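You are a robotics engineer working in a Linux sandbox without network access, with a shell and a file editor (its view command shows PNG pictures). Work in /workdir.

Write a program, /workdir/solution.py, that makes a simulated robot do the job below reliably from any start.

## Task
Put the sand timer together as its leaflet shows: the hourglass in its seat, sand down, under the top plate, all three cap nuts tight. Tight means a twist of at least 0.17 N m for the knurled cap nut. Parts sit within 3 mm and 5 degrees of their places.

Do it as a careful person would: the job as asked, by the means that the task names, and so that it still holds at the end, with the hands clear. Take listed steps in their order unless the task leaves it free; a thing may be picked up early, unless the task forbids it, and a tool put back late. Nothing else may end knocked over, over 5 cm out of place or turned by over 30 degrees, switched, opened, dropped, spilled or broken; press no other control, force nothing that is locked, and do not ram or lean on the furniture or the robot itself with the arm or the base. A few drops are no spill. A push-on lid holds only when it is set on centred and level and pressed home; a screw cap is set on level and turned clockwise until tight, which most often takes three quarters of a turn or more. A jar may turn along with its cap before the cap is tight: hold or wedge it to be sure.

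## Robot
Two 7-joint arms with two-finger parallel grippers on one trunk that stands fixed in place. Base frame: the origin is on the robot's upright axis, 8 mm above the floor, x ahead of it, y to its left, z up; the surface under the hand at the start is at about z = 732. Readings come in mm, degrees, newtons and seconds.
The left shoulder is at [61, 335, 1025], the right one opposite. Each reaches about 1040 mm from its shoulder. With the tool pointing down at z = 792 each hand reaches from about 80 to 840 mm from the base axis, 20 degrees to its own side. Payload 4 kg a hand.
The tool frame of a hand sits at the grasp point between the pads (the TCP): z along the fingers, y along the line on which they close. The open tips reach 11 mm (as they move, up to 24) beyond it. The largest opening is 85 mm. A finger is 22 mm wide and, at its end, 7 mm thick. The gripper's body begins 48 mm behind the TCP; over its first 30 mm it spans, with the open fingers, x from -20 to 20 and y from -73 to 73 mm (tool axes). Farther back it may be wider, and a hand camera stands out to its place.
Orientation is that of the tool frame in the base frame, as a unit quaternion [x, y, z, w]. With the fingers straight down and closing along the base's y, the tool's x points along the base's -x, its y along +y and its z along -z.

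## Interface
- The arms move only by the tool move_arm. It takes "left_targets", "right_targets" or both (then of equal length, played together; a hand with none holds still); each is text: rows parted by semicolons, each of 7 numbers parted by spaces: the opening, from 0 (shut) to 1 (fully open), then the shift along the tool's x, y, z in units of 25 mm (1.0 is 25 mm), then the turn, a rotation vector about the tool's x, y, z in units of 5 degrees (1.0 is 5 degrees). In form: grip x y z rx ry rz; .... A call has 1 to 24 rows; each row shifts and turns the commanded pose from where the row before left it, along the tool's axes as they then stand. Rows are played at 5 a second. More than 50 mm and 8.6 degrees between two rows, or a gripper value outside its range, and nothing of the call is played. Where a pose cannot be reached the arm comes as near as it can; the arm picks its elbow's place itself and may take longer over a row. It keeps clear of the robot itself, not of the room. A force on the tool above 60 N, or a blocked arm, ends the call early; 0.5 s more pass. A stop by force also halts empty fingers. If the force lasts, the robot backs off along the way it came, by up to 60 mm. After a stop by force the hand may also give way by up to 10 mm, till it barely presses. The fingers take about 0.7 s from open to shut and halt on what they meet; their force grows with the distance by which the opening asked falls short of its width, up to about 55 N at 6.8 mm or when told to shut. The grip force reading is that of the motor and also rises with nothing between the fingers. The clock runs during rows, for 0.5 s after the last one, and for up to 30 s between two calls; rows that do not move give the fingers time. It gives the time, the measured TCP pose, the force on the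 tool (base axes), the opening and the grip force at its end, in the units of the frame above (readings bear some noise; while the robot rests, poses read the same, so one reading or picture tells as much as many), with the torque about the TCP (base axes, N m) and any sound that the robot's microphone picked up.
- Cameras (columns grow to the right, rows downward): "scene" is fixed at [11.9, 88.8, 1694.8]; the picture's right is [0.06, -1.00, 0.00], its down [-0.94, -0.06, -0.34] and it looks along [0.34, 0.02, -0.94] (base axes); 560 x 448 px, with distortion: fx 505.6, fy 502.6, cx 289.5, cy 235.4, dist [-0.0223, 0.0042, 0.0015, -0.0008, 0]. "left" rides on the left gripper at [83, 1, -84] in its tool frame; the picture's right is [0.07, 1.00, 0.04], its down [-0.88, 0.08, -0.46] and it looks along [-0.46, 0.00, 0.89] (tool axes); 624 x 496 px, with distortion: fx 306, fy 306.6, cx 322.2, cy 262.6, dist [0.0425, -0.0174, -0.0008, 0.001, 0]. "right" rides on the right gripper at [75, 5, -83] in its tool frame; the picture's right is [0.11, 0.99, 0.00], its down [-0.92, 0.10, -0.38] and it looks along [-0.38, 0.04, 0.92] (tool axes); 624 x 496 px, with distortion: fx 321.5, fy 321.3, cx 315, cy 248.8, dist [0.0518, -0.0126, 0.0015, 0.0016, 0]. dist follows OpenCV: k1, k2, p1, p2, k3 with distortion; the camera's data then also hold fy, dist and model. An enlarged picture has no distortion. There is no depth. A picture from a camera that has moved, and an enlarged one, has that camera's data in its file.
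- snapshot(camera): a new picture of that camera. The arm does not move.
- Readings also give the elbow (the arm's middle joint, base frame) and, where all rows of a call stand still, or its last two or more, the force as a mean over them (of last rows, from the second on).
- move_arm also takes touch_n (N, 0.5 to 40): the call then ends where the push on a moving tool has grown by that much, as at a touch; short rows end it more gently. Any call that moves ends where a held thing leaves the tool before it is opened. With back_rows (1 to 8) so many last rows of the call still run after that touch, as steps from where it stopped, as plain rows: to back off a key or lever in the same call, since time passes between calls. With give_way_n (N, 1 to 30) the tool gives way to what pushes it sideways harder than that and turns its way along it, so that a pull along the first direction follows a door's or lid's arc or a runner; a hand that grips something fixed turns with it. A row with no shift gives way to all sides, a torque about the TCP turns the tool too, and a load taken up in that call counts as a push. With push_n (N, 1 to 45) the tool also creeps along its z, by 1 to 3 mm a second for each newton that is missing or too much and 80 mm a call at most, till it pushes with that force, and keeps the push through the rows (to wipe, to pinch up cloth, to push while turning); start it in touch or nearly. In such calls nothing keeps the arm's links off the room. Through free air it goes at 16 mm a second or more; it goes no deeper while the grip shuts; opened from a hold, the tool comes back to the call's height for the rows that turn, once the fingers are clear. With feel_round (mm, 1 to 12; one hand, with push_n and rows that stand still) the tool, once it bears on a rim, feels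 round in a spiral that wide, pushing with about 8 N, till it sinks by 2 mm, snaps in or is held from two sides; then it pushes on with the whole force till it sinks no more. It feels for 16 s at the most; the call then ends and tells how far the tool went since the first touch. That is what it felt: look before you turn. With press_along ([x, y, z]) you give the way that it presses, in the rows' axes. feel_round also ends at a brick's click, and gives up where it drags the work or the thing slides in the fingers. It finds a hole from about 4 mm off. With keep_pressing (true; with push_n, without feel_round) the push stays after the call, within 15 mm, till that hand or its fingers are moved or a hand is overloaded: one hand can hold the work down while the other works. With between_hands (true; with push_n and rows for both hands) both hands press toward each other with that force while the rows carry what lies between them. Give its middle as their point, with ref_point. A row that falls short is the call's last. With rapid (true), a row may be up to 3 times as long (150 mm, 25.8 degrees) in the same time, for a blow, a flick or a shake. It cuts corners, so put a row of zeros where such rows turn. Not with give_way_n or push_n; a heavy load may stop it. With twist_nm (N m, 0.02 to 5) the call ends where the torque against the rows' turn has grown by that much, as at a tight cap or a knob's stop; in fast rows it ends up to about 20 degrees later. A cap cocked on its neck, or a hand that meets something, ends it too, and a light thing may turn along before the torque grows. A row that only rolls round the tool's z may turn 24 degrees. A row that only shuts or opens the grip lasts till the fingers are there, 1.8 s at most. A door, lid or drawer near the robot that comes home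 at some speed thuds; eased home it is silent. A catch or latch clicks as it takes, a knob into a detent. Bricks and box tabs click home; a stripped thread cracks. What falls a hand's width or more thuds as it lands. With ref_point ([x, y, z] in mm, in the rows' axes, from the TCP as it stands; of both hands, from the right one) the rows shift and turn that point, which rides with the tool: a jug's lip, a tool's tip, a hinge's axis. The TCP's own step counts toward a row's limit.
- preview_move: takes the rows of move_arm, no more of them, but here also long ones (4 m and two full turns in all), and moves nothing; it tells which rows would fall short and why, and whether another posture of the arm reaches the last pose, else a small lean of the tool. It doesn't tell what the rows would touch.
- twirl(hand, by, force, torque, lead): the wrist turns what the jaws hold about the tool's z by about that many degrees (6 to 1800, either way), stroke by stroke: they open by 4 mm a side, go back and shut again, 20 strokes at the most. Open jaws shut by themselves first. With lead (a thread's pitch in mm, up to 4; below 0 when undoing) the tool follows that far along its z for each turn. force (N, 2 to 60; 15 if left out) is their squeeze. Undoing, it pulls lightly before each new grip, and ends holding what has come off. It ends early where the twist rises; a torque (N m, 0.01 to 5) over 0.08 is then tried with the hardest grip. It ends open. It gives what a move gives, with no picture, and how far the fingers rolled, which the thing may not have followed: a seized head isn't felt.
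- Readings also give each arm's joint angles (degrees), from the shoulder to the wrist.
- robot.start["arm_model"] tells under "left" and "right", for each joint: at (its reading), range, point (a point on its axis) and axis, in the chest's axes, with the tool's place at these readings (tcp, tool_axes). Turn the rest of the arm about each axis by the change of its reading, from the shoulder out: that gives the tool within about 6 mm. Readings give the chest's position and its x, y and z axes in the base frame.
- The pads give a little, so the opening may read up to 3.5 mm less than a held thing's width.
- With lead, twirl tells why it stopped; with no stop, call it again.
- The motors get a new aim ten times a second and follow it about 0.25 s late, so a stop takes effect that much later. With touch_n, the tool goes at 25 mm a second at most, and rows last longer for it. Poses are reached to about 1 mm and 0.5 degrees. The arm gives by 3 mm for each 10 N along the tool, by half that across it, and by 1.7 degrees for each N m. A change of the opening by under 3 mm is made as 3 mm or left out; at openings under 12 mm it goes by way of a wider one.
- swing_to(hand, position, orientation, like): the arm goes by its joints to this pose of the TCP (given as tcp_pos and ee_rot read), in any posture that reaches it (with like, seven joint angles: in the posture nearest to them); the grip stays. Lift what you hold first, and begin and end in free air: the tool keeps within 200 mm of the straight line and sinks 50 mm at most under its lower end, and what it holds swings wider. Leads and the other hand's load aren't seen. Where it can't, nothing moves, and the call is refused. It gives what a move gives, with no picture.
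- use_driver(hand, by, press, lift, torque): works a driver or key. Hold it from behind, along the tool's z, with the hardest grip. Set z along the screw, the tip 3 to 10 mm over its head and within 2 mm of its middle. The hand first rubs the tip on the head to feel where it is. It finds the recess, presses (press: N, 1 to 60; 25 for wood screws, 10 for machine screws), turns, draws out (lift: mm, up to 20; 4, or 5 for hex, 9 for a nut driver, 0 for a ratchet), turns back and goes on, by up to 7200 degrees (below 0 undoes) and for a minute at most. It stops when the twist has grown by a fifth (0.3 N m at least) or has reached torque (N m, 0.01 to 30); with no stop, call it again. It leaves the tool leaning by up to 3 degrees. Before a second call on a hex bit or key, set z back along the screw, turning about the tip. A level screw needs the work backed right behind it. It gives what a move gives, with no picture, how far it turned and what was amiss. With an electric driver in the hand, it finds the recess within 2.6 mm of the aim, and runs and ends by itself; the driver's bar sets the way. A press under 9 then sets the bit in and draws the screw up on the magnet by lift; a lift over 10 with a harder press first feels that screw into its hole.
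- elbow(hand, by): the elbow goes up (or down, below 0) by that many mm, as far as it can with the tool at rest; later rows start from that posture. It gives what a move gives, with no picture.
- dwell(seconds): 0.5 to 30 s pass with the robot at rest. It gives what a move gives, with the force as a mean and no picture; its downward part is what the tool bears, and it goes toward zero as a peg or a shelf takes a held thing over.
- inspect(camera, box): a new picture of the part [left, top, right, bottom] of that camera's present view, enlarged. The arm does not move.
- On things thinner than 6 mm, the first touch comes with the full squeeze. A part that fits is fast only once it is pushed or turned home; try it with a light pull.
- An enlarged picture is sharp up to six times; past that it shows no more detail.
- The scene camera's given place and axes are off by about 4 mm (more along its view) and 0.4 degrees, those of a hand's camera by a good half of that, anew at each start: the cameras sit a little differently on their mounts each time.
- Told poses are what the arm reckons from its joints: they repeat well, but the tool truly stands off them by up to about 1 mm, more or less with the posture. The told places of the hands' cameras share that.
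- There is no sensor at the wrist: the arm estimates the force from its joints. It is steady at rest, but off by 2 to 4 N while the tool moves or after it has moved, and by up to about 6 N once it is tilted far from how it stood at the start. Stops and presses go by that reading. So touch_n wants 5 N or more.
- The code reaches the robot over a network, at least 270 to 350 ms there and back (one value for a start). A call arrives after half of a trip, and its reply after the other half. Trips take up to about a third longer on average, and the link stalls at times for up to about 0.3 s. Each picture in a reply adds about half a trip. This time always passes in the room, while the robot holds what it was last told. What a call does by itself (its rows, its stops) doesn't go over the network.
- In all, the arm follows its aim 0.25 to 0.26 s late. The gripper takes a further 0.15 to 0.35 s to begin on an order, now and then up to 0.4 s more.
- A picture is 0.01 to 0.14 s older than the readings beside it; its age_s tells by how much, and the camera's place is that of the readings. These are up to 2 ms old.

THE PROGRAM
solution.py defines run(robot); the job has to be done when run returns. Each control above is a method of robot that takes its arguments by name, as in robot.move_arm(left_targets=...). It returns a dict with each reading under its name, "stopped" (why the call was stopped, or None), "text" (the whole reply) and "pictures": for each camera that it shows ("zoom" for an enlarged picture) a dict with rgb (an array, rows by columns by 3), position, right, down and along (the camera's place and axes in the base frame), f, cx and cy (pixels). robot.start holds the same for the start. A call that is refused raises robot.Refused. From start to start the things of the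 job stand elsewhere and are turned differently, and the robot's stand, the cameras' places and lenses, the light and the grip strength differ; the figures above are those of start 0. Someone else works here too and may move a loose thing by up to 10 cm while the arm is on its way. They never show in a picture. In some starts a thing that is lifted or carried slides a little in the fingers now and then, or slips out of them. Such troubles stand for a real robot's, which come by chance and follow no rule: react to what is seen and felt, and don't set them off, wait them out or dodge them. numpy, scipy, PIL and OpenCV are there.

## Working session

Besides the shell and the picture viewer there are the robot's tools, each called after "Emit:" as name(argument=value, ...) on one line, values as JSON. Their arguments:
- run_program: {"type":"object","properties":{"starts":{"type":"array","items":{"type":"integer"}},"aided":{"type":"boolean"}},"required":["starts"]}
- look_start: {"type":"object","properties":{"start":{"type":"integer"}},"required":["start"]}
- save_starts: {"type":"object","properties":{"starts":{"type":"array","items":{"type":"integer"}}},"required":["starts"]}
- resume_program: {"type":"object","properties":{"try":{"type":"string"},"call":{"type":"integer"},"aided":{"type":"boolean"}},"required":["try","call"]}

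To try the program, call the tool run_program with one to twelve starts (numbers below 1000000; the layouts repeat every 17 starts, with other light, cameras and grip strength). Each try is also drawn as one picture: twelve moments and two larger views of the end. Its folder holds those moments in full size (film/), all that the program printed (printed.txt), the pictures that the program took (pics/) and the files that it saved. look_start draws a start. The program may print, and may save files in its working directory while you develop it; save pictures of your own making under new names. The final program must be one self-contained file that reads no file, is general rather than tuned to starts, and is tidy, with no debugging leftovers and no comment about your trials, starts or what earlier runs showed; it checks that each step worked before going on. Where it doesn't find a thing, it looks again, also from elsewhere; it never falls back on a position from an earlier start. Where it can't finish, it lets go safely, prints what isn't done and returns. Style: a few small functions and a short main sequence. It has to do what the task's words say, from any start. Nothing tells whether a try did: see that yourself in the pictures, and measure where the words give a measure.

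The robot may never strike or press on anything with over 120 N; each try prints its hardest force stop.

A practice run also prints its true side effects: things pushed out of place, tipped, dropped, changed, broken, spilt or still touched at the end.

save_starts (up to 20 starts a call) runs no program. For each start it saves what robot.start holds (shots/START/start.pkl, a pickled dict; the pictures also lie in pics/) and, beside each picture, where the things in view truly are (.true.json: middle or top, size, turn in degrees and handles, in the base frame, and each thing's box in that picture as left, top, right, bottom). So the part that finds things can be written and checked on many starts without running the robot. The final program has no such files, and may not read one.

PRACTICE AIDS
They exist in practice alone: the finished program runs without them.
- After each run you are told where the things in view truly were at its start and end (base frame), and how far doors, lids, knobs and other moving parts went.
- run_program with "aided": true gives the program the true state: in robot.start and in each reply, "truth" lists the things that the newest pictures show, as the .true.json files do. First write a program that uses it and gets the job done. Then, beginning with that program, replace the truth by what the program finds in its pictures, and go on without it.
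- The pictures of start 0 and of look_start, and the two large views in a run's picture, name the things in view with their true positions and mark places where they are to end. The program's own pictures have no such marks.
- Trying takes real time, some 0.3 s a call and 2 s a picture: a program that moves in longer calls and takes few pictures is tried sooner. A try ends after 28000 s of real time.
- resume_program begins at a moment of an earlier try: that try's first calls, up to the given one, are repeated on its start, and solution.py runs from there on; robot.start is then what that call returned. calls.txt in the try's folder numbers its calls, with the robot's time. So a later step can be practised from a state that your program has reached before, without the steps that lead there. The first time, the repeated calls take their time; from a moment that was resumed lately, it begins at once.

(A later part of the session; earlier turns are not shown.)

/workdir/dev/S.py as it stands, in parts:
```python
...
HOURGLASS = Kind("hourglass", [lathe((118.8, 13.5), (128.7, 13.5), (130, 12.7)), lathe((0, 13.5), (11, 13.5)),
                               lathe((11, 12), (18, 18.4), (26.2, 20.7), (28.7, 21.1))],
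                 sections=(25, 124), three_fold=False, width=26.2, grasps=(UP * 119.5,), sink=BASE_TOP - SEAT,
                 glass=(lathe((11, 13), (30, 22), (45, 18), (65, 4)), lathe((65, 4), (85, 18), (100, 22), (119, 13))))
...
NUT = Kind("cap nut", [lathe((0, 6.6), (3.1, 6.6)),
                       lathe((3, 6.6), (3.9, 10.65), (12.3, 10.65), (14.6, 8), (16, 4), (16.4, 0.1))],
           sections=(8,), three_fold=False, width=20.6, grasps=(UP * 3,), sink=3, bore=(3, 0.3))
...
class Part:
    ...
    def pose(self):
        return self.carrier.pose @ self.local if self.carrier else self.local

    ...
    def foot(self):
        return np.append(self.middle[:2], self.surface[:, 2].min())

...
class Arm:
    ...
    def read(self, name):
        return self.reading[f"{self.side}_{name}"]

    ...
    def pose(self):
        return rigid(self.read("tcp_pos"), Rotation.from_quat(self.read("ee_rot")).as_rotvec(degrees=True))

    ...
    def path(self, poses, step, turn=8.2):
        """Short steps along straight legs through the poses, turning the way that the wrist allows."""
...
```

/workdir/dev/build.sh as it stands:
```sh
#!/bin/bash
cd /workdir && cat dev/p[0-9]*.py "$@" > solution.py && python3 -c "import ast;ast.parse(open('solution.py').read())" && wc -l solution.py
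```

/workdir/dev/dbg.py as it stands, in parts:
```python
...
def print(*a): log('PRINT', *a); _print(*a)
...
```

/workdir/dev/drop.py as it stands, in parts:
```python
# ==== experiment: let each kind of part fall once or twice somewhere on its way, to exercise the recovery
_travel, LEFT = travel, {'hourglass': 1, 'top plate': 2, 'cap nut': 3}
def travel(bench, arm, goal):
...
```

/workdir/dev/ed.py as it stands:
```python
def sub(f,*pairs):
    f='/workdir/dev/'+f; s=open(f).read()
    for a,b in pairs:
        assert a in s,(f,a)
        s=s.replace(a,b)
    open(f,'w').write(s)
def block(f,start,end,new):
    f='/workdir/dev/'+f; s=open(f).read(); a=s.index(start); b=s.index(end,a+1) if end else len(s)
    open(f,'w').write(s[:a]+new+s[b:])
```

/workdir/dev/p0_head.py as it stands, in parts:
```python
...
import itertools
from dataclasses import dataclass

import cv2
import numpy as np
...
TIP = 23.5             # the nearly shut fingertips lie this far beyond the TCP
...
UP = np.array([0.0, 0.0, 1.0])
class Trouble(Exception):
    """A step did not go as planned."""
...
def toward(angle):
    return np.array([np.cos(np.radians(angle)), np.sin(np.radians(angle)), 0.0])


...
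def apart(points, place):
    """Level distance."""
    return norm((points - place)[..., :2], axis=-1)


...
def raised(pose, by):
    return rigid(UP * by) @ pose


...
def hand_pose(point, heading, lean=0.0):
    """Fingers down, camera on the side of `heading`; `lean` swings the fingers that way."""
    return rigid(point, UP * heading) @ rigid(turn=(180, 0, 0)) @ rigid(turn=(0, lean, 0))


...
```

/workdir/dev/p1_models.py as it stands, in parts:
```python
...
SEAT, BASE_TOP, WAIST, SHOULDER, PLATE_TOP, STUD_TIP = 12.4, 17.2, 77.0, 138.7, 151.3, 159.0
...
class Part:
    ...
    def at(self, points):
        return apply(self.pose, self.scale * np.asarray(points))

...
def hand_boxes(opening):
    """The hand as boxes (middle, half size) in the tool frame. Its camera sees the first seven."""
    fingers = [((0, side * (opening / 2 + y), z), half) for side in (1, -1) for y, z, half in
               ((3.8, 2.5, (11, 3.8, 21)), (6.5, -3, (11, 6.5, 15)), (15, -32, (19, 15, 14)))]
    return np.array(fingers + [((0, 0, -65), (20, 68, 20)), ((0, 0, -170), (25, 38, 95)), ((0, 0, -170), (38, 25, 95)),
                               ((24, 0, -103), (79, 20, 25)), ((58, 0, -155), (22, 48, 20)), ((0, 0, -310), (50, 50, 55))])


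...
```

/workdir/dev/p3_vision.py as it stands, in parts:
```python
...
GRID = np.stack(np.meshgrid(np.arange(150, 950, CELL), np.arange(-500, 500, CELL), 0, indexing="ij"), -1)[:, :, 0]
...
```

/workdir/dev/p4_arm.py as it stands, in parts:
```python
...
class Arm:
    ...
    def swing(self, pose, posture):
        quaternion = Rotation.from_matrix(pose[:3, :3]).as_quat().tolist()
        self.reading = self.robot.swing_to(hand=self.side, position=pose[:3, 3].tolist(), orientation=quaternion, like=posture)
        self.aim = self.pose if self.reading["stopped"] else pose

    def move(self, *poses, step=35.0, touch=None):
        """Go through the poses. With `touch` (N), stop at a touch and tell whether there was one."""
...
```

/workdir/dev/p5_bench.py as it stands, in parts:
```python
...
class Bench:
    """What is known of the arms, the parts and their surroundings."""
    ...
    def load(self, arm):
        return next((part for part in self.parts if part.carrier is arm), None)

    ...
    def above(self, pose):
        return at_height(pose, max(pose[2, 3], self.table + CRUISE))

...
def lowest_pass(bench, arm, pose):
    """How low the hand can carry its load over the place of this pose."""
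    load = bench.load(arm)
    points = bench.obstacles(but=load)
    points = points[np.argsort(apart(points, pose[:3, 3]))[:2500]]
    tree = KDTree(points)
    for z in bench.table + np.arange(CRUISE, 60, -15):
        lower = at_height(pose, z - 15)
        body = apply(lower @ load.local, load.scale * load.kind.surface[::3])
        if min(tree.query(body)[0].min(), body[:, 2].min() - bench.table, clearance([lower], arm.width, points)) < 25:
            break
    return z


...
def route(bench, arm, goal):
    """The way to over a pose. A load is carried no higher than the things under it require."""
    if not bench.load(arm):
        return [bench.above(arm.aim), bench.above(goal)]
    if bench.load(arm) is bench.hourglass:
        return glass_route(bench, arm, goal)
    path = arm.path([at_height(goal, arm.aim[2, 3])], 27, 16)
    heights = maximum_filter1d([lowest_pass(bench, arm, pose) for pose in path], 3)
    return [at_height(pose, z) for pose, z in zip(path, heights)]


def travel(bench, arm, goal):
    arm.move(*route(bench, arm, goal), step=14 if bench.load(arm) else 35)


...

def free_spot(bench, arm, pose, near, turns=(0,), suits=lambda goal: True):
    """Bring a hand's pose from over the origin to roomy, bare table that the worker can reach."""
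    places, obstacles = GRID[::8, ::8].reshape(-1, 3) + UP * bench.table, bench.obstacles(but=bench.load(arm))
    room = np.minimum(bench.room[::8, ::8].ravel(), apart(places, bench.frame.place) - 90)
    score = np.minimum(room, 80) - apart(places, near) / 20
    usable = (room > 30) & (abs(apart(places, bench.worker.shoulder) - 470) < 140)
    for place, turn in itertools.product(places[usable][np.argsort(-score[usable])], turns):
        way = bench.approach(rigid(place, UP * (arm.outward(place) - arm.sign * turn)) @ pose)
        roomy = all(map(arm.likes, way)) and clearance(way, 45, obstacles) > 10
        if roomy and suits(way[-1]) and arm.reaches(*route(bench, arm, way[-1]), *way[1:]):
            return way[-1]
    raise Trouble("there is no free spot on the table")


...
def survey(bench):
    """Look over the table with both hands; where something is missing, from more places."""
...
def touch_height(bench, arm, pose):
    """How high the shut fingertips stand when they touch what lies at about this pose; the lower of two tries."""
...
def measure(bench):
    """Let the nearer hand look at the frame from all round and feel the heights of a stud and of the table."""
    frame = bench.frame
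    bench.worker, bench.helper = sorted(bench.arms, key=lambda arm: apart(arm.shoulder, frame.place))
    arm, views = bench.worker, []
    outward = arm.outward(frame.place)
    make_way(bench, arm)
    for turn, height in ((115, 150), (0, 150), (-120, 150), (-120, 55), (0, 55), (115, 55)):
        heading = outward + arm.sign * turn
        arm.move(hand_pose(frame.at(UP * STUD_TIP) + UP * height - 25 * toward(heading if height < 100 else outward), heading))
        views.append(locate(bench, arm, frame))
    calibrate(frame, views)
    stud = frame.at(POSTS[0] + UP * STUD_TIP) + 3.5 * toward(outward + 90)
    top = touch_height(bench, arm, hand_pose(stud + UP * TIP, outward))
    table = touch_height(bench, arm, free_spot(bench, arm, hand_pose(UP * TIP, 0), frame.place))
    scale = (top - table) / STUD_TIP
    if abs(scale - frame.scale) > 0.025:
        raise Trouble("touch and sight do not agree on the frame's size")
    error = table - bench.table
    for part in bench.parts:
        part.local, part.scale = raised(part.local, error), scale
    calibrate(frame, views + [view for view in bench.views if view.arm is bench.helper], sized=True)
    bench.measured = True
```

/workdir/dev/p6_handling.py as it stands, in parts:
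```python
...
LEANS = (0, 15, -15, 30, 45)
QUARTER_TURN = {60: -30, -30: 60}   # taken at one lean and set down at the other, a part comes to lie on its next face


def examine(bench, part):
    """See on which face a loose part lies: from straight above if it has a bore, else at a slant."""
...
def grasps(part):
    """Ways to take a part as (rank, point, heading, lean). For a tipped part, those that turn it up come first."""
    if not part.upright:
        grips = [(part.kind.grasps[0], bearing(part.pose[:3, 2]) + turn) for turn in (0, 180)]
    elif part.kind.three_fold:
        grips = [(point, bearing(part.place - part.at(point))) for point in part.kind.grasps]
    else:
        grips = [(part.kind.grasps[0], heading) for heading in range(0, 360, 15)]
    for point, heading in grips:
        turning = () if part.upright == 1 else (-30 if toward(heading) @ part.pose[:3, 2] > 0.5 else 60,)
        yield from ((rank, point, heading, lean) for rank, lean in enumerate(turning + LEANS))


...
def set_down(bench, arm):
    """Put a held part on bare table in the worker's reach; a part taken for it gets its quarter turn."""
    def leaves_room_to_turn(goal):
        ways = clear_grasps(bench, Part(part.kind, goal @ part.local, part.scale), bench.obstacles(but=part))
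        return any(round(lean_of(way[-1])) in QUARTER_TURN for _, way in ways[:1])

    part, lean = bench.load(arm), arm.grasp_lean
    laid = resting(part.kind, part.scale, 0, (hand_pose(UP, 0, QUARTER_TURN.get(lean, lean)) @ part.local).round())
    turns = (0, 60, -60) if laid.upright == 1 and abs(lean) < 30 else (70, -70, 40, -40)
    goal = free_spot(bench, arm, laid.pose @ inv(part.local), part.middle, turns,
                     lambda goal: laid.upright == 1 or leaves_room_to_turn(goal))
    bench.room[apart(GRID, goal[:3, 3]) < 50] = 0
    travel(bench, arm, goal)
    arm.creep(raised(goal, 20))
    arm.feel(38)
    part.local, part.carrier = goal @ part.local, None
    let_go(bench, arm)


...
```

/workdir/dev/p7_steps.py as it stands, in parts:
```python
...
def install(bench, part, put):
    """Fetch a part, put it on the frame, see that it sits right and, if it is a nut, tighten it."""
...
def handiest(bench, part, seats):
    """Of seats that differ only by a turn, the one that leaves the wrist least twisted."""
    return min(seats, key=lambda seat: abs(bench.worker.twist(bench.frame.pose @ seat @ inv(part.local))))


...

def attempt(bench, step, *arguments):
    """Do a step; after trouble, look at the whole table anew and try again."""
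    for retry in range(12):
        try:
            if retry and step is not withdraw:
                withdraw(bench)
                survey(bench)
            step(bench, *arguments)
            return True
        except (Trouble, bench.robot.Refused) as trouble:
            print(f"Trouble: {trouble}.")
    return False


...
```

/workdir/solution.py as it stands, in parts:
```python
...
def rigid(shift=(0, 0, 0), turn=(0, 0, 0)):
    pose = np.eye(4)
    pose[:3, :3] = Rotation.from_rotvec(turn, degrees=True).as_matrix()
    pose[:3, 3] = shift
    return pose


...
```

```bash
cd /workdir/dev; cat > /tmp/e.py <<'EOF'
import sys; sys.path.insert(0,'/workdir/dev')
from ed import *
sub('p5_bench.py',
("""    if not bench.load(arm):
        return [bench.above(arm.aim), bench.above(goal)]
    if bench.load(arm) is bench.hourglass:
""","""    load = bench.load(arm)
    if not load:
        return [bench.above(arm.aim), bench.above(goal)]
    if load.kind is HOURGLASS and (goal @ load.local)[2, 2] > 0.5:
"""),
("""def free_spot(bench, arm, pose, near, turns=(0,), suits=lambda goal: True):
    \"\"\"Bring a hand's pose from over the origin to roomy, bare table that the worker can reach.\"\"\"""",
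"""def free_spots(bench, arm, pose, near, turns=(0,), suits=lambda goal: True):
    \"\"\"A hand's pose, brought from over the origin to roomy, bare spots that the worker can reach; best first.\"\"\""""),
("""            return way[-1]
    raise Trouble("there is no free spot on the table")
""","""            yield way[-1]
"""),
("""    table = touch_height(bench, arm, free_spot(bench, arm, hand_pose(UP * TIP, 0), frame.place))
""","""    spot = next(free_spots(bench, arm, hand_pose(UP * TIP, 0), frame.place), None)
    if spot is None:
        raise Trouble("there is no free spot on the table")
    table = touch_height(bench, arm, spot)
"""))
sub('p6_handling.py',
("""        turning = () if part.upright == 1 else (-30 if toward(heading) @ part.pose[:3, 2] > 0.5 else 60,)
        yield from ((rank, point, heading, lean) for rank, lean in enumerate(turning + LEANS))
""","""        top_ahead = round(toward(heading) @ part.pose[:3, 2])
        turning = () if part.upright == 1 else (-30 if top_ahead == 1 else 60,)
        for rank, lean in enumerate(turning + LEANS):
            from_the_foot = part.kind is HOURGLASS and lean * top_ahead > 0
            yield rank, FOOT_GRASP if from_the_foot else point, heading, lean
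"""),
("""next face

""","""next face
FOOT_GRASP = UP * -11.5             # lays the pads on the hourglass's lower cap

"""),
("""    goal = free_spot(bench, arm, laid.pose @ inv(part.local), part.middle, turns,
                     lambda goal: laid.upright == 1 or leaves_room_to_turn(goal))
    bench.room[apart(GRID, goal[:3, 3]) < 50] = 0
    travel(bench, arm, goal)
""","""    spots = partial(free_spots, bench, arm, laid.pose @ inv(part.local), part.middle, turns)
    for goal in itertools.chain(spots(suits=leaves_room_to_turn) if laid.upright < 1 else (), spots()):
        travel(bench, arm, goal)
        break
    else:
        goal = raised(arm.aim, bench.table - part.foot[2])
    bench.room[apart(GRID, goal[:3, 3]) < 50] = 0
"""),
("""    \"\"\"Put a held part on bare table in the worker's reach; a part taken for it gets its quarter turn.\"\"\"""",
"""    \"\"\"Put a held part on a free spot, or else straight down; a part taken for it gets its quarter turn.\"\"\""""))
sub('p0_head.py',("from dataclasses import dataclass\n","from dataclasses import dataclass\nfrom functools import partial\n"))
s=open('p7_steps.py').read()
s=s[:s.index('def attempt(')]+'''def assemble(bench):
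    """Look at the whole table and do what is still to be done."""
    survey(bench)
    if not bench.measured:
        measure(bench)
    if bench.plate.carrier is not bench.frame:    # until the plate guards it, the hourglass can be knocked out again
        bench.finished.clear()
    for part, put in zip(bench.parts[1:], (put_hourglass, put_plate, put_nut, put_nut, put_nut)):
        if part not in bench.finished:
            install(bench, part, put)


def attempt(bench, step):
    """Tells whether a step went through."""
    try:
        step(bench)
    except (Trouble, bench.robot.Refused) as trouble:
        print(f"Trouble: {trouble}.")
        return False
    return True


def run(robot):
    bench = Bench(robot)
    for _ in range(20):
        assembled = attempt(bench, assemble)
        hands_clear = any(attempt(bench, withdraw) for _ in range(6))
        if assembled or not hands_clear:
            break
    left = [part.kind.name for part in bench.parts[1:] if part not in bench.finished]
    print(f"Not done: fitting the {', '.join(left)}." if left else "The sand timer is assembled.")
'''
open('p7_steps.py','w').write(s)
EOF
python3 /tmp/e.py && cd .. && dev/build.sh dev/dbg.py dev/drop.py; sed -n '/^def set_down/,/^def fetch/p' dev/p6_handling.py
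```

```text
1265 solution.py
def set_down(bench, arm):
    """Put a held part on a free spot, or else straight down; a part taken for it gets its quarter turn."""
    def leaves_room_to_turn(goal):
        ways = clear_grasps(bench, Part(part.kind, goal @ part.local, part.scale), bench.obstacles(but=part))
        return any(round(lean_of(way[-1])) in QUARTER_TURN for _, way in ways[:1])

    part, lean = bench.load(arm), arm.grasp_lean
    laid = resting(part.kind, part.scale, 0, (hand_pose(UP, 0, QUARTER_TURN.get(lean, lean)) @ part.local).round())
    turns = (0, 60, -60) if laid.upright == 1 and abs(lean) < 30 else (70, -70, 40, -40)
    spots = partial(free_spots, bench, arm, laid.pose @ inv(part.local), part.middle, turns)
    for goal in itertools.chain(spots(suits=leaves_room_to_turn) if laid.upright < 1 else (), spots()):
        travel(bench, arm, goal)
        break
    else:
        goal = raised(arm.aim, bench.table - part.foot[2])
    bench.room[apart(GRID, goal[:3, 3]) < 50] = 0
    arm.creep(raised(goal, 20))
    arm.feel(38)
    part.local, part.carrier = goal @ part.local, None
    let_go(bench, arm)


def fetch(bench, part):
```

```bash
cd /workdir/dev; cat > /tmp/e.py <<'EOF'
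import sys; sys.path.insert(0,'/workdir/dev')
from ed import *
sub('p6_handling.py',
("""    for goal in itertools.chain(spots(suits=leaves_room_to_turn) if laid.upright < 1 else (), spots()):
        travel(bench, arm, goal)
        break
    else:
        goal = raised(arm.aim, bench.table - part.foot[2])
    bench.room[apart(GRID, goal[:3, 3]) < 50] = 0
""","""    goals = itertools.chain(spots(suits=leaves_room_to_turn) if laid.upright < 1 else (), spots())
    goal = next(goals, raised(arm.aim, bench.table - part.foot[2]))
    bench.room[apart(GRID, goal[:3, 3]) < 50] = 0
    travel(bench, arm, goal)
"""))
sub('drop.py',("{'hourglass': 1, 'top plate': 2, 'cap nut': 3}","{'hourglass': 1, 'top plate': 2, 'cap nut': 0}"))
EOF
python3 /tmp/e.py && cat >> drop.py <<'EOF'
_install = install
def install(bench, part, put):
    if part.kind is not NUT: _install(bench, part, put)
EOF
cd .. && dev/build.sh dev/dbg.py dev/drop.py
```

```text
1266 solution.py
```

Emit:
run_program(starts=[10,12,4,9], aided=true)

```text
start 10: the program ran to its end; ended at 677 s after 351 calls; force stops 0; side effects: none; picture: runs/027_start10/film.png
truly, at the start (base frame, mm): sand timer frame middle [510.0, 90.0, 820.0], turned -90.0 degrees; hourglass middle [441.0, -32.0, 805.0], turned 76.0 degrees; three-armed top plate middle [337.0, -121.0, 747.0], turned 91.0 degrees; knurled cap nut middle [458.0, 282.0, 749.0], turned 7.0 degrees; knurled cap nut middle [372.0, 135.0, 749.0], turned -32.0 degrees; knurled cap nut middle [541.0, -79.0, 749.0], turned -95.0 degrees; business card box middle [533.0, 380.0, 748.0], turned -63.0 degrees; demo reel box middle [401.0, 405.0, 748.0], turned -153.0 degrees; yellow video plug middle [438.0, -366.0, 746.0], turned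 -101.0 degrees; leaflet middle [733.0, -35.0, 873.0], turned -95.0 degrees; red mailer right lid wing middle [497.0, 515.0, 742.0], turned to 0.0 degrees (shut 90.0, open 0.0); yellow video lead middle [349.0, -402.0, 743.0]; yellow video plug middle [490.0, -417.0, 746.0], turned -90.0 degrees
truly, at the end (base frame, mm): sand timer frame middle [510.0, 89.0, 820.0], turned -91.0 degrees; hourglass middle [510.0, 89.0, 818.0], turned 64.0 degrees; three-armed top plate middle [506.0, 96.0, 884.0], turned 29.0 degrees; knurled cap nut middle [458.0, 282.0, 749.0], turned 7.0 degrees; knurled cap nut middle [371.0, 135.0, 749.0], turned -32.0 degrees; knurled cap nut middle [536.0, -78.0, 749.0], turned -98.0 degrees; white sound plug middle [405.0, -572.0, 746.0], turned -108.0 degrees; white sound plug middle [422.0, -468.0, 746.0], turned -70.0 degrees; red mailer right back ear middle [429.0, 577.0, 742.0], turned to 0.0 degrees (shut 90.0, open 0.0); white sound lead middle [296.0, -514.0, 743.0]; demo reel box middle [401.0, 405.0, 748.0], turned -153.0 degrees; red mailer right inner wall middle [310.0, 593.0, 742.0], turned to 0.0 degrees (shut 90.0, open 0.0); red mailer right wall top middle [336.0, 616.0, 742.0], turned to 0.0 degrees (shut 90.0, open 0.0); red mailer right lid wing middle [497.0, 515.0, 742.0], turned to 0.0 degrees (shut 90.0, open 0.0); yellow video lead middle [349.0, -402.0, 743.0]; red mailer right outer wall middle [363.0, 639.0, 742.0], turned to -0.0 degrees (shut 90.0, open 0.0)
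truly, parts that move: red mailer right lid wing turns from 90 (shut) to 0 (open) degrees: 0 at the start, 0 to 0 on the way, 0 at the end; red mailer right back ear turns from 90 (shut) to 0 (open) degrees: 0 at the start, 0 to 0 on the way, 0 at the end; red mailer tuck flap turns from 90 (shut) to 0 (open) degrees: -0 at the start, -0 to -0 on the way, -0 at the end; red mailer back wall turns from 90 (shut) to 0 (open) degrees: -0 at the start, -0 to -0 on the way, -0 at the end; red mailer lid turns from 90 (shut) to 0 (open) degrees: -0 at the start, -0 to -0 on the way, -0 at the end; red mailer right inner wall turns from 90 (shut) to 0 (open) degrees: 0 at the start, 0 to 0 on the way, 0 at the end; red mailer right wall top turns from 90 (shut) to 0 (open) degrees: 0 at the start, 0 to 0 on the way, 0 at the end; red mailer right outer wall turns from 90 (shut) to 0 (open) degrees: -0 at the start, -0 to -0 on the way, -0 at the end
Trouble: TEST DROP of the hourglass at 20/27 [527.  59. 930.].
Trouble: TEST DROP of the top plate at 21/37 [389.  36. 956.].
Trouble: TEST DROP of the top plate at 14/26 [383. 123. 956.].
Not done: fitting the cap nut, cap nut, cap nut.

start 12: the program ran to its end; ended at 684 s after 369 calls; force stops 0; side effects: none; picture: runs/027_start12/film.png
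truly, at the start (base frame, mm): sand timer frame middle [510.0, -86.0, 829.0], turned -106.0 degrees; hourglass middle [531.0, 55.0, 814.0], turned -166.0 degrees; three-armed top plate middle [370.0, 170.0, 752.0], turned -52.0 degrees; knurled cap nut middle [333.0, -160.0, 754.0], turned 116.0 degrees; knurled cap nut middle [395.0, 42.0, 754.0], turned -117.0 degrees; knurled cap nut middle [440.0, -169.0, 754.0], turned 66.0 degrees; business card box middle [467.0, 289.0, 753.0], turned -31.0 degrees; demo reel box middle [334.0, 288.0, 753.0], turned -4.0 degrees; yellow video plug middle [552.0, -389.0, 751.0], turned -82.0 degrees; red mailer right lid wing middle [451.0, 387.0, 747.0], turned to 0.0 degrees (shut 90.0, open 0.0); yellow video lead middle [424.0, -439.0, 748.0]; leaflet middle [753.0, -30.0, 878.0], turned -86.0 degrees; red mailer right back ear middle [366.0, 421.0, 747.0], turned to 0.0 degrees (shut 90.0, open 0.0); red mailer right inner wall middle [249.0, 394.0, 747.0], turned to 0.0 degrees (shut 90.0, open 0.0)
truly, at the end (base frame, mm): sand timer frame middle [510.0, -86.0, 829.0], turned -106.0 degrees; hourglass middle [510.0, -85.0, 827.0], turned 155.0 degrees; three-armed top plate middle [518.0, -88.0, 898.0], turned -106.0 degrees; knurled cap nut middle [333.0, -160.0, 754.0], turned 116.0 degrees; knurled cap nut middle [395.0, 42.0, 754.0], turned -117.0 degrees; knurled cap nut middle [440.0, -169.0, 754.0], turned 66.0 degrees; red mailer back wall middle [426.0, 529.0, 747.0], turned to -0.0 degrees (shut 90.0, open 0.0); red mailer middle [346.0, 572.0, 747.0], turned -118.0 degrees; white sound plug middle [464.0, -521.0, 750.0], turned -46.0 degrees; yellow video lead middle [424.0, -439.0, 748.0]; red mailer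 right back ear middle [366.0, 421.0, 747.0], turned to 0.0 degrees (shut 90.0, open 0.0); white sound lead middle [404.0, -625.0, 748.0]; red mailer right outer wall middle [282.0, 455.0, 747.0], turned to -0.0 degrees (shut 90.0, open 0.0); red mailer lid middle [505.0, 486.0, 747.0], turned to -0.0 degrees (shut 90.0, open 0.0); yellow video plug middle [526.0, -522.0, 751.0], turned -119.0 degrees; red mailer right wall top middle [266.0, 424.0, 747.0], turned to 0.0 degrees (shut 90.0, open 0.0)
truly, parts that move: red mailer right lid wing turns from 90 (shut) to 0 (open) degrees: 0 at the start, 0 to 0 on the way, 0 at the end; red mailer right back ear turns from 90 (shut) to 0 (open) degrees: 0 at the start, 0 to 0 on the way, 0 at the end; red mailer right inner wall turns from 90 (shut) to 0 (open) degrees: 0 at the start, 0 to 0 on the way, 0 at the end; red mailer right wall top turns from 90 (shut) to 0 (open) degrees: 0 at the start, 0 to 0 on the way, 0 at the end; red mailer tuck flap turns from 90 (shut) to 0 (open) degrees: -0 at the start, -0 to -0 on the way, -0 at the end; red mailer lid turns from 90 (shut) to 0 (open) degrees: -0 at the start, -0 to -0 on the way, -0 at the end; red mailer back wall turns from 90 (shut) to 0 (open) degrees: -0 at the start, -0 to -0 on the way, -0 at the end; red mailer right outer wall turns from 90 (shut) to 0 (open) degrees: -0 at the start, -0 to -0 on the way, -0 at the end
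Trouble: TEST DROP of the hourglass at 16/20 [507. -84. 949.].
Trouble: the right hand has no proper hold of the hourglass.
Trouble: the right arm did not arrive: stopped in row 1 (right hand): the held thing left the tool; the commanded pose is now the measured one.
Trouble: TEST DROP of the top plate at 10/33 [376. 110. 854.].
Trouble: the top plate is not where it was expected.
Trouble: TEST DROP of the top plate at 8/37 [331.  28. 826.].
Not done: fitting the cap nut, cap nut, cap nut.

start 4: the program ran to its end; ended at 780 s after 381 calls; force stops 0; side effects: none; picture: runs/027_start4/film.png
truly, at the start (base frame, mm): sand timer frame middle [400.0, -123.0, 820.0], turned 128.0 degrees; hourglass middle [431.0, -275.0, 805.0], turned -107.0 degrees; three-armed top plate middle [454.0, 168.0, 745.0], turned -101.0 degrees; knurled cap nut middle [554.0, -13.0, 747.0], turned 42.0 degrees; knurled cap nut middle [576.0, -180.0, 747.0], turned -6.0 degrees; knurled cap nut middle [370.0, -34.0, 747.0], turned -95.0 degrees; yellow video plug middle [537.0, -407.0, 744.0], turned -84.0 degrees; business card box middle [510.0, 289.0, 746.0], turned 54.0 degrees; yellow video lead middle [423.0, -455.0, 741.0]; yellow video plug middle [545.0, -478.0, 744.0], turned -84.0 degrees; demo reel box middle [384.0, 279.0, 746.0], turned 45.0 degrees; white sound plug middle [531.0, -539.0, 743.0], turned -34.0 degrees; leaflet middle [740.0, -61.0, 871.0], turned -84.0 degrees; red mailer right inner wall middle [368.0, 417.0, 740.0], turned to 0.0 degrees (shut 90.0, open 0.0)
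truly, at the end (base frame, mm): sand timer frame middle [400.0, -124.0, 820.0], turned 128.0 degrees; hourglass middle [401.0, -124.0, 818.0], turned -143.0 degrees; three-armed top plate middle [399.0, -116.0, 887.0], turned 8.0 degrees; knurled cap nut middle [554.0, -13.0, 747.0], turned 42.0 degrees; knurled cap nut middle [576.0, -180.0, 747.0], turned -6.0 degrees; knurled cap nut middle [370.0, -34.0, 747.0], turned -95.0 degrees; red mailer right outer wall middle [350.0, 485.0, 740.0], turned to -0.0 degrees (shut 90.0, open 0.0); red mailer right wall top middle [359.0, 451.0, 740.0], turned to 0.0 degrees (shut 90.0, open 0.0); yellow video lead middle [423.0, -455.0, 741.0]; red mailer right inner wall middle [368.0, 417.0, 740.0], turned to 0.0 degrees (shut 90.0, open 0.0); red mailer right front ear middle [261.0, 471.0, 740.0], turned to -0.0 degrees (shut 90.0, open 0.0); white sound lead middle [441.0, -647.0, 741.0]; white sound plug middle [531.0, -539.0, 743.0], turned -34.0 degrees; yellow video plug middle [545.0, -478.0, 744.0], turned -84.0 degrees; yellow video plug middle [537.0, -407.0, 744.0], turned -84.0 degrees; white sound plug middle [564.0, -665.0, 743.0], turned -81.0 degrees
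truly, parts that move: red mailer right inner wall turns from 90 (shut) to 0 (open) degrees: 0 at the start, 0 to 0 on the way, 0 at the end; red mailer right wall top turns from 90 (shut) to 0 (open) degrees: 0 at the start, 0 to 0 on the way, 0 at the end; red mailer right outer wall turns from 90 (shut) to 0 (open) degrees: -0 at the start, -0 to -0 on the way, -0 at the end; red mailer right front ear turns from 90 (shut) to 0 (open) degrees: -0 at the start, -0 to -0 on the way, -0 at the end; red mailer right back ear turns from 90 (shut) to 0 (open) degrees: 0 at the start, 0 to 0 on the way, 0 at the end; red mailer back wall turns from 90 (shut) to 0 (open) degrees: -0 at the start, -0 to -0 on the way, -0 at the end; red mailer right lid wing turns from 90 (shut) to 0 (open) degrees: 0 at the start, 0 to 0 on the way, 0 at the end; red mailer front wall turns from 90 (shut) to 0 (open) degrees: 0 at the start, 0 to 0 on the way, 0 at the end
Trouble: the right arm did not arrive: stopped in row 5 (right hand): the held thing left the tool; the commanded pose is now the measured one.
Trouble: TEST DROP of the hourglass at 15/21 [ 405. -145.  936.].
Trouble: TEST DROP of the top plate at 14/35 [377.   1. 898.].
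Trouble: TEST DROP of the top plate at 17/30 [341. -70. 953.].
Not done: fitting the cap nut, cap nut, cap nut.

start 9: the program ran to its end; ended at 781 s after 394 calls; force stops 0; side effects: none; picture: runs/027_start9/film.png
truly, at the start (base frame, mm): sand timer frame middle [530.0, -42.0, 826.0], turned 66.0 degrees; hourglass middle [392.0, -64.0, 811.0], turned -117.0 degrees; three-armed top plate middle [487.0, 122.0, 750.0], turned -42.0 degrees; knurled cap nut middle [308.0, 70.0, 752.0], turned 132.0 degrees; knurled cap nut middle [330.0, -211.0, 752.0], turned -93.0 degrees; knurled cap nut middle [397.0, -172.0, 752.0], turned 167.0 degrees; yellow video plug middle [459.0, -411.0, 750.0], turned -125.0 degrees; yellow video lead middle [370.0, -460.0, 747.0]; demo reel box middle [352.0, 207.0, 751.0], turned 5.0 degrees; business card box middle [466.0, 295.0, 752.0], turned -16.0 degrees; yellow video plug middle [497.0, -564.0, 750.0], turned -118.0 degrees; leaflet middle [728.0, -69.0, 877.0], turned -83.0 degrees; white sound lead middle [377.0, -606.0, 746.0]; white sound plug middle [447.0, -627.0, 750.0], turned -149.0 degrees; red mailer right front ear middle [405.0, 421.0, 745.0], turned to -0.0 degrees (shut 90.0, open 0.0); red mailer right inner wall middle [524.0, 408.0, 745.0], turned to 0.0 degrees (shut 90.0, open 0.0)
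truly, at the end (base frame, mm): sand timer frame middle [522.0, -47.0, 826.0], turned 76.0 degrees; hourglass middle [523.0, -48.0, 824.0], turned -101.0 degrees; three-armed top plate middle [525.0, -55.0, 893.0], turned -164.0 degrees; knurled cap nut middle [305.0, 67.0, 752.0], turned 127.0 degrees; knurled cap nut middle [330.0, -211.0, 752.0], turned -93.0 degrees; knurled cap nut middle [397.0, -172.0, 752.0], turned 167.0 degrees; red mailer front wall middle [332.0, 521.0, 745.0], turned to 0.0 degrees (shut 90.0, open 0.0); yellow video lead middle [370.0, -460.0, 747.0]; red mailer middle [406.0, 573.0, 745.0], turned -54.0 degrees; white sound lead middle [377.0, -606.0, 746.0]; red mailer right front ear middle [405.0, 421.0, 745.0], turned to -0.0 degrees (shut 90.0, open 0.0); white sound plug middle [447.0, -627.0, 750.0], turned -149.0 degrees; yellow video plug middle [497.0, -564.0, 750.0], turned -118.0 degrees; red mailer right outer wall middle [483.0, 465.0, 745.0], turned to -0.0 degrees (shut 90.0, open 0.0); yellow video plug middle [459.0, -411.0, 750.0], turned -125.0 degrees; red mailer right wall top middle [504.0, 436.0, 745.0], turned to 0.0 degrees (shut 90.0, open 0.0)
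truly, parts that move: red mailer right front ear turns from 90 (shut) to 0 (open) degrees: -0 at the start, -0 to -0 on the way, -0 at the end; red mailer right inner wall turns from 90 (shut) to 0 (open) degrees: 0 at the start, 0 to 0 on the way, 0 at the end; red mailer right wall top turns from 90 (shut) to 0 (open) degrees: 0 at the start, 0 to 0 on the way, 0 at the end; red mailer right outer wall turns from 90 (shut) to 0 (open) degrees: -0 at the start, -0 to -0 on the way, -0 at the end; red mailer front wall turns from 90 (shut) to 0 (open) degrees: 0 at the start, 0 to 0 on the way, 0 at the end; red mailer right back ear turns from 90 (shut) to 0 (open) degrees: 0 at the start, 0 to 0 on the way, 0 at the end; red mailer back wall turns from 90 (shut) to 0 (open) degrees: -0 at the start, -0 to -0 on the way, -0 at the end; red mailer lid turns from 90 (shut) to 0 (open) degrees: -0 at the start, -0 to -0 on the way, -0 at the end
Trouble: TEST DROP of the hourglass at 18/20 [530. -39. 942.].
Trouble: the frame is not where it was expected.
Trouble: TEST DROP of the top plate at 17/22 [429. -13. 958.].
Trouble: TEST DROP of the top plate at 4/29 [ 459. -214.  832.].
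Not done: fitting the cap nut, cap nut, cap nut.
```

```bash
cd /workdir; ls shots | sort -n | tr '\n' ' '; python3 - <<'EOF'
import glob,json,collections
C=collections.defaultdict(set)
for f in glob.glob('/workdir/shots/*/pics/*.true.json'):
    d=json.load(open(f)); d=d if isinstance(d,list) else d.get('things',d)
    for t in d:
        if t['name'] in('hourglass','three-armed top plate','knurled cap nut','sand timer frame'): C[(t['name'],t.get('tilt'))].add(f.split('/')[3])
for k,v in C.items(): print(k,len(v))
EOF
awk 'length>120' dev/p[0-9]*.py | wc -l;  awk 'length>120{print FILENAME":"FNR": "$0}' dev/p[0-9]*.py
```

```text
0 1 2 3 4 5 6 7 8 9 10 11 12 13 14 15 16 17 18 19 20 21 22 23 24 25 26 27 28 29 30 31 32 33 ('sand timer frame', 0) 32
('hourglass', 0) 32
('three-armed top plate', 0) 32
('knurled cap nut', 0) 32
4
dev/p1_models.py:123:                                ((24, 0, -103), (79, 20, 25)), ((58, 0, -155), (22, 48, 20)), ((0, 0, -310), (50, 50, 55))])
dev/p4_arm.py:70:         self.reading = self.robot.swing_to(hand=self.side, position=pose[:3, 3].tolist(), orientation=quaternion, like=posture)
dev/p5_bench.py:192:         arm.move(hand_pose(frame.at(UP * STUD_TIP) + UP * height - 25 * toward(heading if height < 100 else outward), heading))
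dev/p7_steps.py:77:     seat = handiest(bench, glass, [rigid(UP * SEAT * frame.scale, UP * (side + turn - frame.yaw)) for turn in (75, -75)])
```

Emit:
save_starts(starts=[700001,700002,700003,700004,700005,700006,700007,700008,700009,700010,700011,700012,700013,700014,700015,700016,700017,123456,98765,4321])

```text
shots/700001: start.pkl, pics/000_scene.true.json, pics/000_right.true.json, pics/000_left.true.json
shots/700002: start.pkl, pics/000_scene.true.json, pics/000_right.true.json, pics/000_left.true.json
shots/700003: start.pkl, pics/000_scene.true.json, pics/000_right.true.json, pics/000_left.true.json
shots/700004: start.pkl, pics/000_scene.true.json, pics/000_right.true.json, pics/000_left.true.json
shots/700005: start.pkl, pics/000_scene.true.json, pics/000_right.true.json, pics/000_left.true.json
shots/700006: start.pkl, pics/000_scene.true.json, pics/000_right.true.json, pics/000_left.true.json
shots/700007: start.pkl, pics/000_scene.true.json, pics/000_right.true.json, pics/000_left.true.json
shots/700008: start.pkl, pics/000_scene.true.json, pics/000_right.true.json, pics/000_left.true.json
shots/700009: start.pkl, pics/000_scene.true.json, pics/000_right.true.json, pics/000_left.true.json
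shots/700010: start.pkl, pics/000_scene.true.json, pics/000_right.true.json, pics/000_left.true.json
shots/700011: start.pkl, pics/000_scene.true.json, pics/000_right.true.json, pics/000_left.true.json
shots/700012: start.pkl, pics/000_scene.true.json, pics/000_right.true.json, pics/000_left.true.json
shots/700013: start.pkl, pics/000_scene.true.json, pics/000_right.true.json, pics/000_left.true.json
shots/700014: start.pkl, pics/000_scene.true.json, pics/000_right.true.json, pics/000_left.true.json
shots/700015: start.pkl, 
shots/700016: start.pkl, pics/000_scene.true.json, pics/000_right.true.json, pics/000_left.true.json
shots/700017: start.pkl, pics/000_scene.true.json, pics/000_right.true.json, pics/000_left.true.json
shots/123456: start.pkl, pics/000_scene.true.json, pics/000_right.true.json, pics/000_left.true.json
shots/98765: start.pkl, pics/000_scene.true.json, pics/000_right.true.json, pics/000_left.true.json
shots/4321: start.pkl, pics/000_scene.true.json, pics/000_right.true.json, pics/000_left.true.json
```

```bash
cd /workdir; python3 - <<'EOF'
import glob,json,collections
C=collections.defaultdict(set)
for f in glob.glob('/workdir/shots/*/pics/*.true.json'):
    d=json.load(open(f)); d=d if isinstance(d,list) else d.get('things',d)
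    for t in d:
        if t['name'] in('hourglass','three-armed top plate','knurled cap nut','sand timer frame'): C[(t['name'],t.get('tilt'))].add(f.split('/')[3])
for k,v in C.items(): print(k,len(v))
EOF
cd dev; cat > /tmp/e.py <<'EOF'
import sys; sys.path.insert(0,'/workdir/dev')
from ed import *
sub('p1_models.py',
("""    return np.array(fingers + [((0, 0, -65), (20, 68, 20)), ((0, 0, -170), (25, 38, 95)), ((0, 0, -170), (38, 25, 95)),
                               ((24, 0, -103), (79, 20, 25)), ((58, 0, -155), (22, 48, 20)), ((0, 0, -310), (50, 50, 55))])
""","""    body = [((0, 0, -65), (20, 68, 20)), ((0, 0, -170), (25, 38, 95)), ((0, 0, -170), (38, 25, 95))]
    camera = [((24, 0, -103), (79, 20, 25)), ((58, 0, -155), (22, 48, 20))]
    wrist = [((0, 0, -310), (50, 50, 55))]
    return np.array(fingers + body + camera + wrist)
"""))
sub('p4_arm.py',
("""        quaternion = Rotation.from_matrix(pose[:3, :3]).as_quat().tolist()
        self.reading = self.robot.swing_to(hand=self.side, position=pose[:3, 3].tolist(), orientation=quaternion, like=posture)
""","""        position, quaternion = pose[:3, 3].tolist(), Rotation.from_matrix(pose[:3, :3]).as_quat().tolist()
        self.reading = self.robot.swing_to(hand=self.side, position=position, orientation=quaternion, like=posture)
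"""))
sub('p5_bench.py',
("""        arm.move(hand_pose(frame.at(UP * STUD_TIP) + UP * height - 25 * toward(heading if height < 100 else outward), heading))
""","""        aside = 25 * toward(heading if height < 100 else outward)
        arm.move(hand_pose(frame.at(UP * STUD_TIP) + UP * height - aside, heading))
"""))
sub('p7_steps.py',
("""    seat = handiest(bench, glass, [rigid(UP * SEAT * frame.scale, UP * (side + turn - frame.yaw)) for turn in (75, -75)])
""","""    seats = [rigid(UP * SEAT * frame.scale, UP * (side + turn - frame.yaw)) for turn in (75, -75)]
    seat = handiest(bench, glass, seats)
"""))
s=open('p1_models.py').read()
open('p1_models.py','w').write(s.rstrip('\n')+'\n\n\n')
EOF
python3 /tmp/e.py && cd .. && dev/build.sh dev/dbg.py; grep -n -B3 "^# ------" solution.py | grep -v "^[0-9]*-$" | cut -c1-80
```

```text
('sand timer frame', 0) 51
('hourglass', 0) 51
('three-armed top plate', 0) 51
('knurled cap nut', 0) 51
1243 solution.py
30-    """A step did not go as planned."""
33:# ---------------------------------------------------------------- geometry
--
91-    return np.degrees(np.arctan2(pose[2, 0], -pose[2, 2]))
94:# ---------------------------------------------------------------- models
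--
223-    return norm(np.maximum(abs(local[:, None] - boxes[:, 0]) - boxes[:, 1], 
226:# ---------------------------------------------------------------- pictures
--
277-        return mask
280:# ---------------------------------------------------------------- measuring
--
390-    adjust(change, slack, [frame], views, [frame], 5)
393:# ---------------------------------------------------------------- searching
--
484-    return rigid(GRID[tuple(cell)] + UP * table, UP * yaws[which])
487:# ---------------------------------------------------------------- arms
--
605-        return View(self.robot.inspect(camera=self.side, box=box)["pictures"
608:# ---------------------------------------------------------------- the bench
--
816-    bench.measured = True
819:# ---------------------------------------------------------------- handling
--
963-    raise Trouble(f"the {part.kind.name} could not be taken upright")
966:# ---------------------------------------------------------------- the steps
```

Emit:
run_program(starts=[48,51,52,64,66,53,55,57,60,62,56,58])

```text
start 48: the program ran to its end; ended at 1294 s after 373 calls; force stops 0; side effects: none; picture: runs/029_start48/film.png
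truly, at the start (base frame, mm): sand timer frame middle [527.0, -25.0, 836.0], turned 5.0 degrees; hourglass middle [394.0, 16.0, 820.0], turned 1.0 degrees; three-armed top plate middle [567.0, 118.0, 755.0], turned 8.0 degrees; knurled cap nut middle [401.0, 134.0, 757.0], turned 155.0 degrees; knurled cap nut middle [406.0, 233.0, 757.0], turned -17.0 degrees; knurled cap nut middle [571.0, -242.0, 757.0], turned -68.0 degrees; business card box middle [529.0, 303.0, 775.0], turned -59.0 degrees; demo reel box middle [408.0, 308.0, 756.0], turned 3.0 degrees; red mailer right lid wing middle [562.0, 451.0, 750.0], turned to 0.0 degrees (shut 90.0, open 0.0); red mailer right inner wall middle [360.0, 457.0, 750.0], turned to 0.0 degrees (shut 90.0, open 0.0); red mailer right back ear middle [477.0, 484.0, 750.0], turned to 0.0 degrees (shut 90.0, open 0.0); leaflet middle [783.0, -39.0, 881.0], turned -86.0 degrees; yellow video plug middle [557.0, -337.0, 754.0], turned -89.0 degrees; red mailer right wall top middle [377.0, 487.0, 750.0], turned to 0.0 degrees (shut 90.0, open 0.0); red mailer right outer wall middle [393.0, 519.0, 750.0], turned to -0.0 degrees (shut 90.0, open 0.0); yellow video lead middle [409.0, -382.0, 751.0]
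truly, at the end (base frame, mm): sand timer frame middle [526.0, -21.0, 836.0], turned 6.0 degrees; hourglass middle [525.0, -21.0, 834.0], turned 15.0 degrees; three-armed top plate middle [525.0, -12.0, 909.0], turned 6.0 degrees; knurled cap nut middle [521.0, 23.0, 925.0], turned 60.0 degrees; knurled cap nut middle [490.0, -47.0, 925.0], turned -94.0 degrees; knurled cap nut middle [566.0, -39.0, 925.0], turned -93.0 degrees; red mailer right outer wall middle [393.0, 519.0, 750.0], turned to -0.0 degrees (shut 90.0, open 0.0); white sound lead middle [378.0, -489.0, 751.0]; red mailer right wall top middle [377.0, 487.0, 750.0], turned to 0.0 degrees (shut 90.0, open 0.0); yellow video plug middle [459.0, -515.0, 754.0], turned -159.0 degrees; red mailer right inner wall middle [360.0, 457.0, 750.0], turned to 0.0 degrees (shut 90.0, open 0.0); white sound plug middle [447.0, -570.0, 753.0], turned -136.0 degrees; red mailer right front ear middle [319.0, 569.0, 750.0], turned to -0.0 degrees (shut 90.0, open 0.0); red mailer right back ear middle [477.0, 484.0, 750.0], turned to 0.0 degrees (shut 90.0, open 0.0); white sound plug middle [524.0, -502.0, 753.0], turned -102.0 degrees; yellow video lead middle [409.0, -382.0, 751.0]
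truly, parts that move: red mailer right lid wing turns from 90 (shut) to 0 (open) degrees: 0 at the start, 0 to 0 on the way, 0 at the end; red mailer right inner wall turns from 90 (shut) to 0 (open) degrees: 0 at the start, 0 to 0 on the way, 0 at the end; red mailer right back ear turns from 90 (shut) to 0 (open) degrees: 0 at the start, 0 to 0 on the way, 0 at the end; red mailer right wall top turns from 90 (shut) to 0 (open) degrees: 0 at the start, 0 to 0 on the way, 0 at the end; red mailer right outer wall turns from 90 (shut) to 0 (open) degrees: -0 at the start, -0 to -0 on the way, -0 at the end; red mailer tuck flap turns from 90 (shut) to 0 (open) degrees: -0 at the start, -0 to -0 on the way, -0 at the end; red mailer lid turns from 90 (shut) to 0 (open) degrees: -0 at the start, -0 to -0 on the way, -0 at the end; red mailer right front ear turns from 90 (shut) to 0 (open) degrees: -0 at the start, -0 to -0 on the way, -0 at the end
The sand timer is assembled.

start 51: the program ran to its end; ended at 1415 s after 526 calls; force stops 0; side effects: none; picture: runs/029_start51/film.png
truly, at the start (base frame, mm): sand timer frame middle [385.0, 70.0, 817.0], turned -161.0 degrees; hourglass middle [403.0, -112.0, 801.0], turned 152.0 degrees; three-armed top plate middle [328.0, 326.0, 738.0], turned -3.0 degrees; knurled cap nut middle [447.0, 162.0, 740.0], turned 44.0 degrees; knurled cap nut middle [265.0, 10.0, 740.0], turned -154.0 degrees; knurled cap nut middle [327.0, 186.0, 740.0], turned 13.0 degrees; business card box middle [461.0, 472.0, 739.0], turned -24.0 degrees; demo reel box middle [316.0, 452.0, 756.0], turned 6.0 degrees; red mailer right lid wing middle [498.0, 604.0, 733.0], turned to 0.0 degrees (shut 90.0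, open 0.0); red mailer right back ear middle [408.0, 619.0, 733.0], turned to 0.0 degrees (shut 90.0, open 0.0); red mailer right inner wall middle [300.0, 567.0, 733.0], turned to 0.0 degrees (shut 90.0, open 0.0); yellow video plug middle [505.0, -235.0, 737.0], turned -101.0 degrees; yellow video lead middle [382.0, -269.0, 734.0]; red mailer right wall top middle [309.0, 600.0, 733.0], turned to 0.0 degrees (shut 90.0, open 0.0); red mailer right outer wall middle [319.0, 634.0, 733.0], turned to -0.0 degrees (shut 90.0, open 0.0); leaflet middle [725.0, 161.0, 864.0], turned -90.0 degrees
truly, at the end (base frame, mm): sand timer frame middle [387.0, 72.0, 817.0], turned -161.0 degrees; hourglass middle [387.0, 72.0, 815.0], turned -127.0 degrees; three-armed top plate middle [392.0, 79.0, 887.0], turned -41.0 degrees; knurled cap nut middle [415.0, 104.0, 902.0], turned -120.0 degrees; knurled cap nut middle [401.0, 32.0, 902.0], turned 60.0 degrees; knurled cap nut middle [345.0, 81.0, 902.0], turned 152.0 degrees; demo reel box middle [316.0, 452.0, 756.0], turned 6.0 degrees; business card box middle [461.0, 472.0, 739.0], turned -24.0 degrees; red mailer right inner wall middle [300.0, 567.0, 733.0], turned to 0.0 degrees (shut 90.0, open 0.0); white sound lead middle [403.0, -419.0, 734.0]; white sound plug middle [510.0, -507.0, 737.0], turned -129.0 degrees; red mailer right outer wall middle [319.0, 634.0, 733.0], turned to -0.0 degrees (shut 90.0, open 0.0); red mailer right front ear middle [235.0, 668.0, 733.0], turned to -0.0 degrees (shut 90.0, open 0.0); yellow video plug middle [493.0, -333.0, 737.0], turned -94.0 degrees; white sound plug middle [526.0, -345.0, 737.0], turned -74.0 degrees; red mailer middle [355.0, 762.0, 733.0], turned -106.0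 degrees
truly, parts that move: red mailer right lid wing turns from 90 (shut) to 0 (open) degrees: 0 at the start, 0 to 0 on the way, 0 at the end; red mailer right back ear turns from 90 (shut) to 0 (open) degrees: 0 at the start, 0 to 0 on the way, 0 at the end; red mailer right inner wall turns from 90 (shut) to 0 (open) degrees: 0 at the start, 0 to 0 on the way, 0 at the end; red mailer right wall top turns from 90 (shut) to 0 (open) degrees: 0 at the start, 0 to 0 on the way, 0 at the end; red mailer right outer wall turns from 90 (shut) to 0 (open) degrees: -0 at the start, -0 to -0 on the way, -0 at the end; red mailer lid turns from 90 (shut) to 0 (open) degrees: -0 at the start, -0 to -0 on the way, -0 at the end; red mailer back wall turns from 90 (shut) to 0 (open) degrees: -0 at the start, -0 to -0 on the way, -0 at the end; red mailer right front ear turns from 90 (shut) to 0 (open) degrees: -0 at the start, -0 to -0 on the way, -0 at the end
Trouble: the top plate is not where it was expected.
Trouble: the left arm did not arrive: stopped in row 6 (left hand): the held thing left the tool; the commanded pose is now the measured one.
Trouble: the cap nut is not where it was expected.
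The sand timer is assembled.

start 52: the program ran to its end; ended at 1329 s after 445 calls; force stops 0; side effects: none; picture: runs/029_start52/film.png
truly, at the start (base frame, mm): sand timer frame middle [485.0, -51.0, 808.0], turned -90.0 degrees; hourglass middle [628.0, -76.0, 794.0], turned 174.0 degrees; three-armed top plate middle [393.0, 46.0, 737.0], turned 122.0 degrees; knurled cap nut middle [618.0, 87.0, 739.0], turned 113.0 degrees; knurled cap nut middle [356.0, -38.0, 739.0], turned -122.0 degrees; knurled cap nut middle [397.0, -203.0, 739.0], turned 157.0 degrees; business card box middle [485.0, 342.0, 739.0], turned 37.0 degrees; demo reel box middle [338.0, 330.0, 740.0], turned 43.0 degrees; red mailer right inner wall middle [451.0, 448.0, 733.0], turned to 0.0 degrees (shut 90.0, open 0.0); red mailer right wall top middle [441.0, 481.0, 733.0], turned to 0.0 degrees (shut 90.0, open 0.0); yellow video lead middle [491.0, -481.0, 734.0]; yellow video plug middle [614.0, -435.0, 737.0], turned -76.0 degrees; yellow video plug middle [596.0, -471.0, 737.0], turned -73.0 degrees; red mailer right outer wall middle [430.0, 515.0, 733.0], turned to -0.0 degrees (shut 90.0, open 0.0); leaflet middle [821.0, -30.0, 864.0], turned -78.0 degrees; white sound plug middle [585.0, -507.0, 737.0], turned -50.0 degrees
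truly, at the end (base frame, mm): sand timer frame middle [471.0, -55.0, 808.0], turned -110.0 degrees; hourglass middle [471.0, -55.0, 806.0], turned -145.0 degrees; three-armed top plate middle [478.0, -58.0, 871.0], turned -109.0 degrees; knurled cap nut middle [507.0, -68.0, 885.0], turned 164.0 degrees; knurled cap nut middle [464.0, -18.0, 885.0], turned -140.0 degrees; knurled cap nut middle [441.0, -80.0, 885.0], turned -144.0 degrees; red mailer right front ear middle [342.0, 496.0, 733.0], turned to -0.0 degrees (shut 90.0, open 0.0); red mailer right outer wall middle [430.0, 515.0, 733.0], turned to -0.0 degrees (shut 90.0, open 0.0); red mailer right wall top middle [441.0, 481.0, 733.0], turned to 0.0 degrees (shut 90.0, open 0.0); red mailer right inner wall middle [451.0, 448.0, 733.0], turned to 0.0 degrees (shut 90.0, open 0.0); yellow video lead middle [491.0, -481.0, 734.0]; red mailer front wall middle [303.0, 614.0, 733.0], turned to 0.0 degrees (shut 90.0, open 0.0); red mailer middle [390.0, 641.0, 733.0], turned -72.0 degrees; red mailer right back ear middle [513.0, 551.0, 733.0], turned to 0.0 degrees (shut 90.0, open 0.0); white sound lead middle [510.0, -606.0, 734.0]; demo reel box middle [338.0, 330.0, 740.0], turned 43.0 degrees
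truly, parts that move: red mailer right inner wall turns from 90 (shut) to 0 (open) degrees: 0 at the start, 0 to 0 on the way, 0 at the end; red mailer right wall top turns from 90 (shut) to 0 (open) degrees: 0 at the start, 0 to 0 on the way, 0 at the end; red mailer right outer wall turns from 90 (shut) to 0 (open) degrees: -0 at the start, -0 to -0 on the way, -0 at the end; red mailer right front ear turns from 90 (shut) to 0 (open) degrees: -0 at the start, -0 to -0 on the way, -0 at the end; red mailer right back ear turns from 90 (shut) to 0 (open) degrees: 0 at the start, 0 to 0 on the way, 0 at the end; red mailer front wall turns from 90 (shut) to 0 (open) degrees: 0 at the start, 0 to 0 on the way, 0 at the end; red mailer back wall turns from 90 (shut) to 0 (open) degrees: -0 at the start, -0 to -0 on the way, -0 at the end
Trouble: the top plate is not where it was expected.
The sand timer is assembled.

start 64: the program ran to its end; ended at 1442 s after 429 calls; force stops 0; side effects: none; picture: runs/029_start64/film.png
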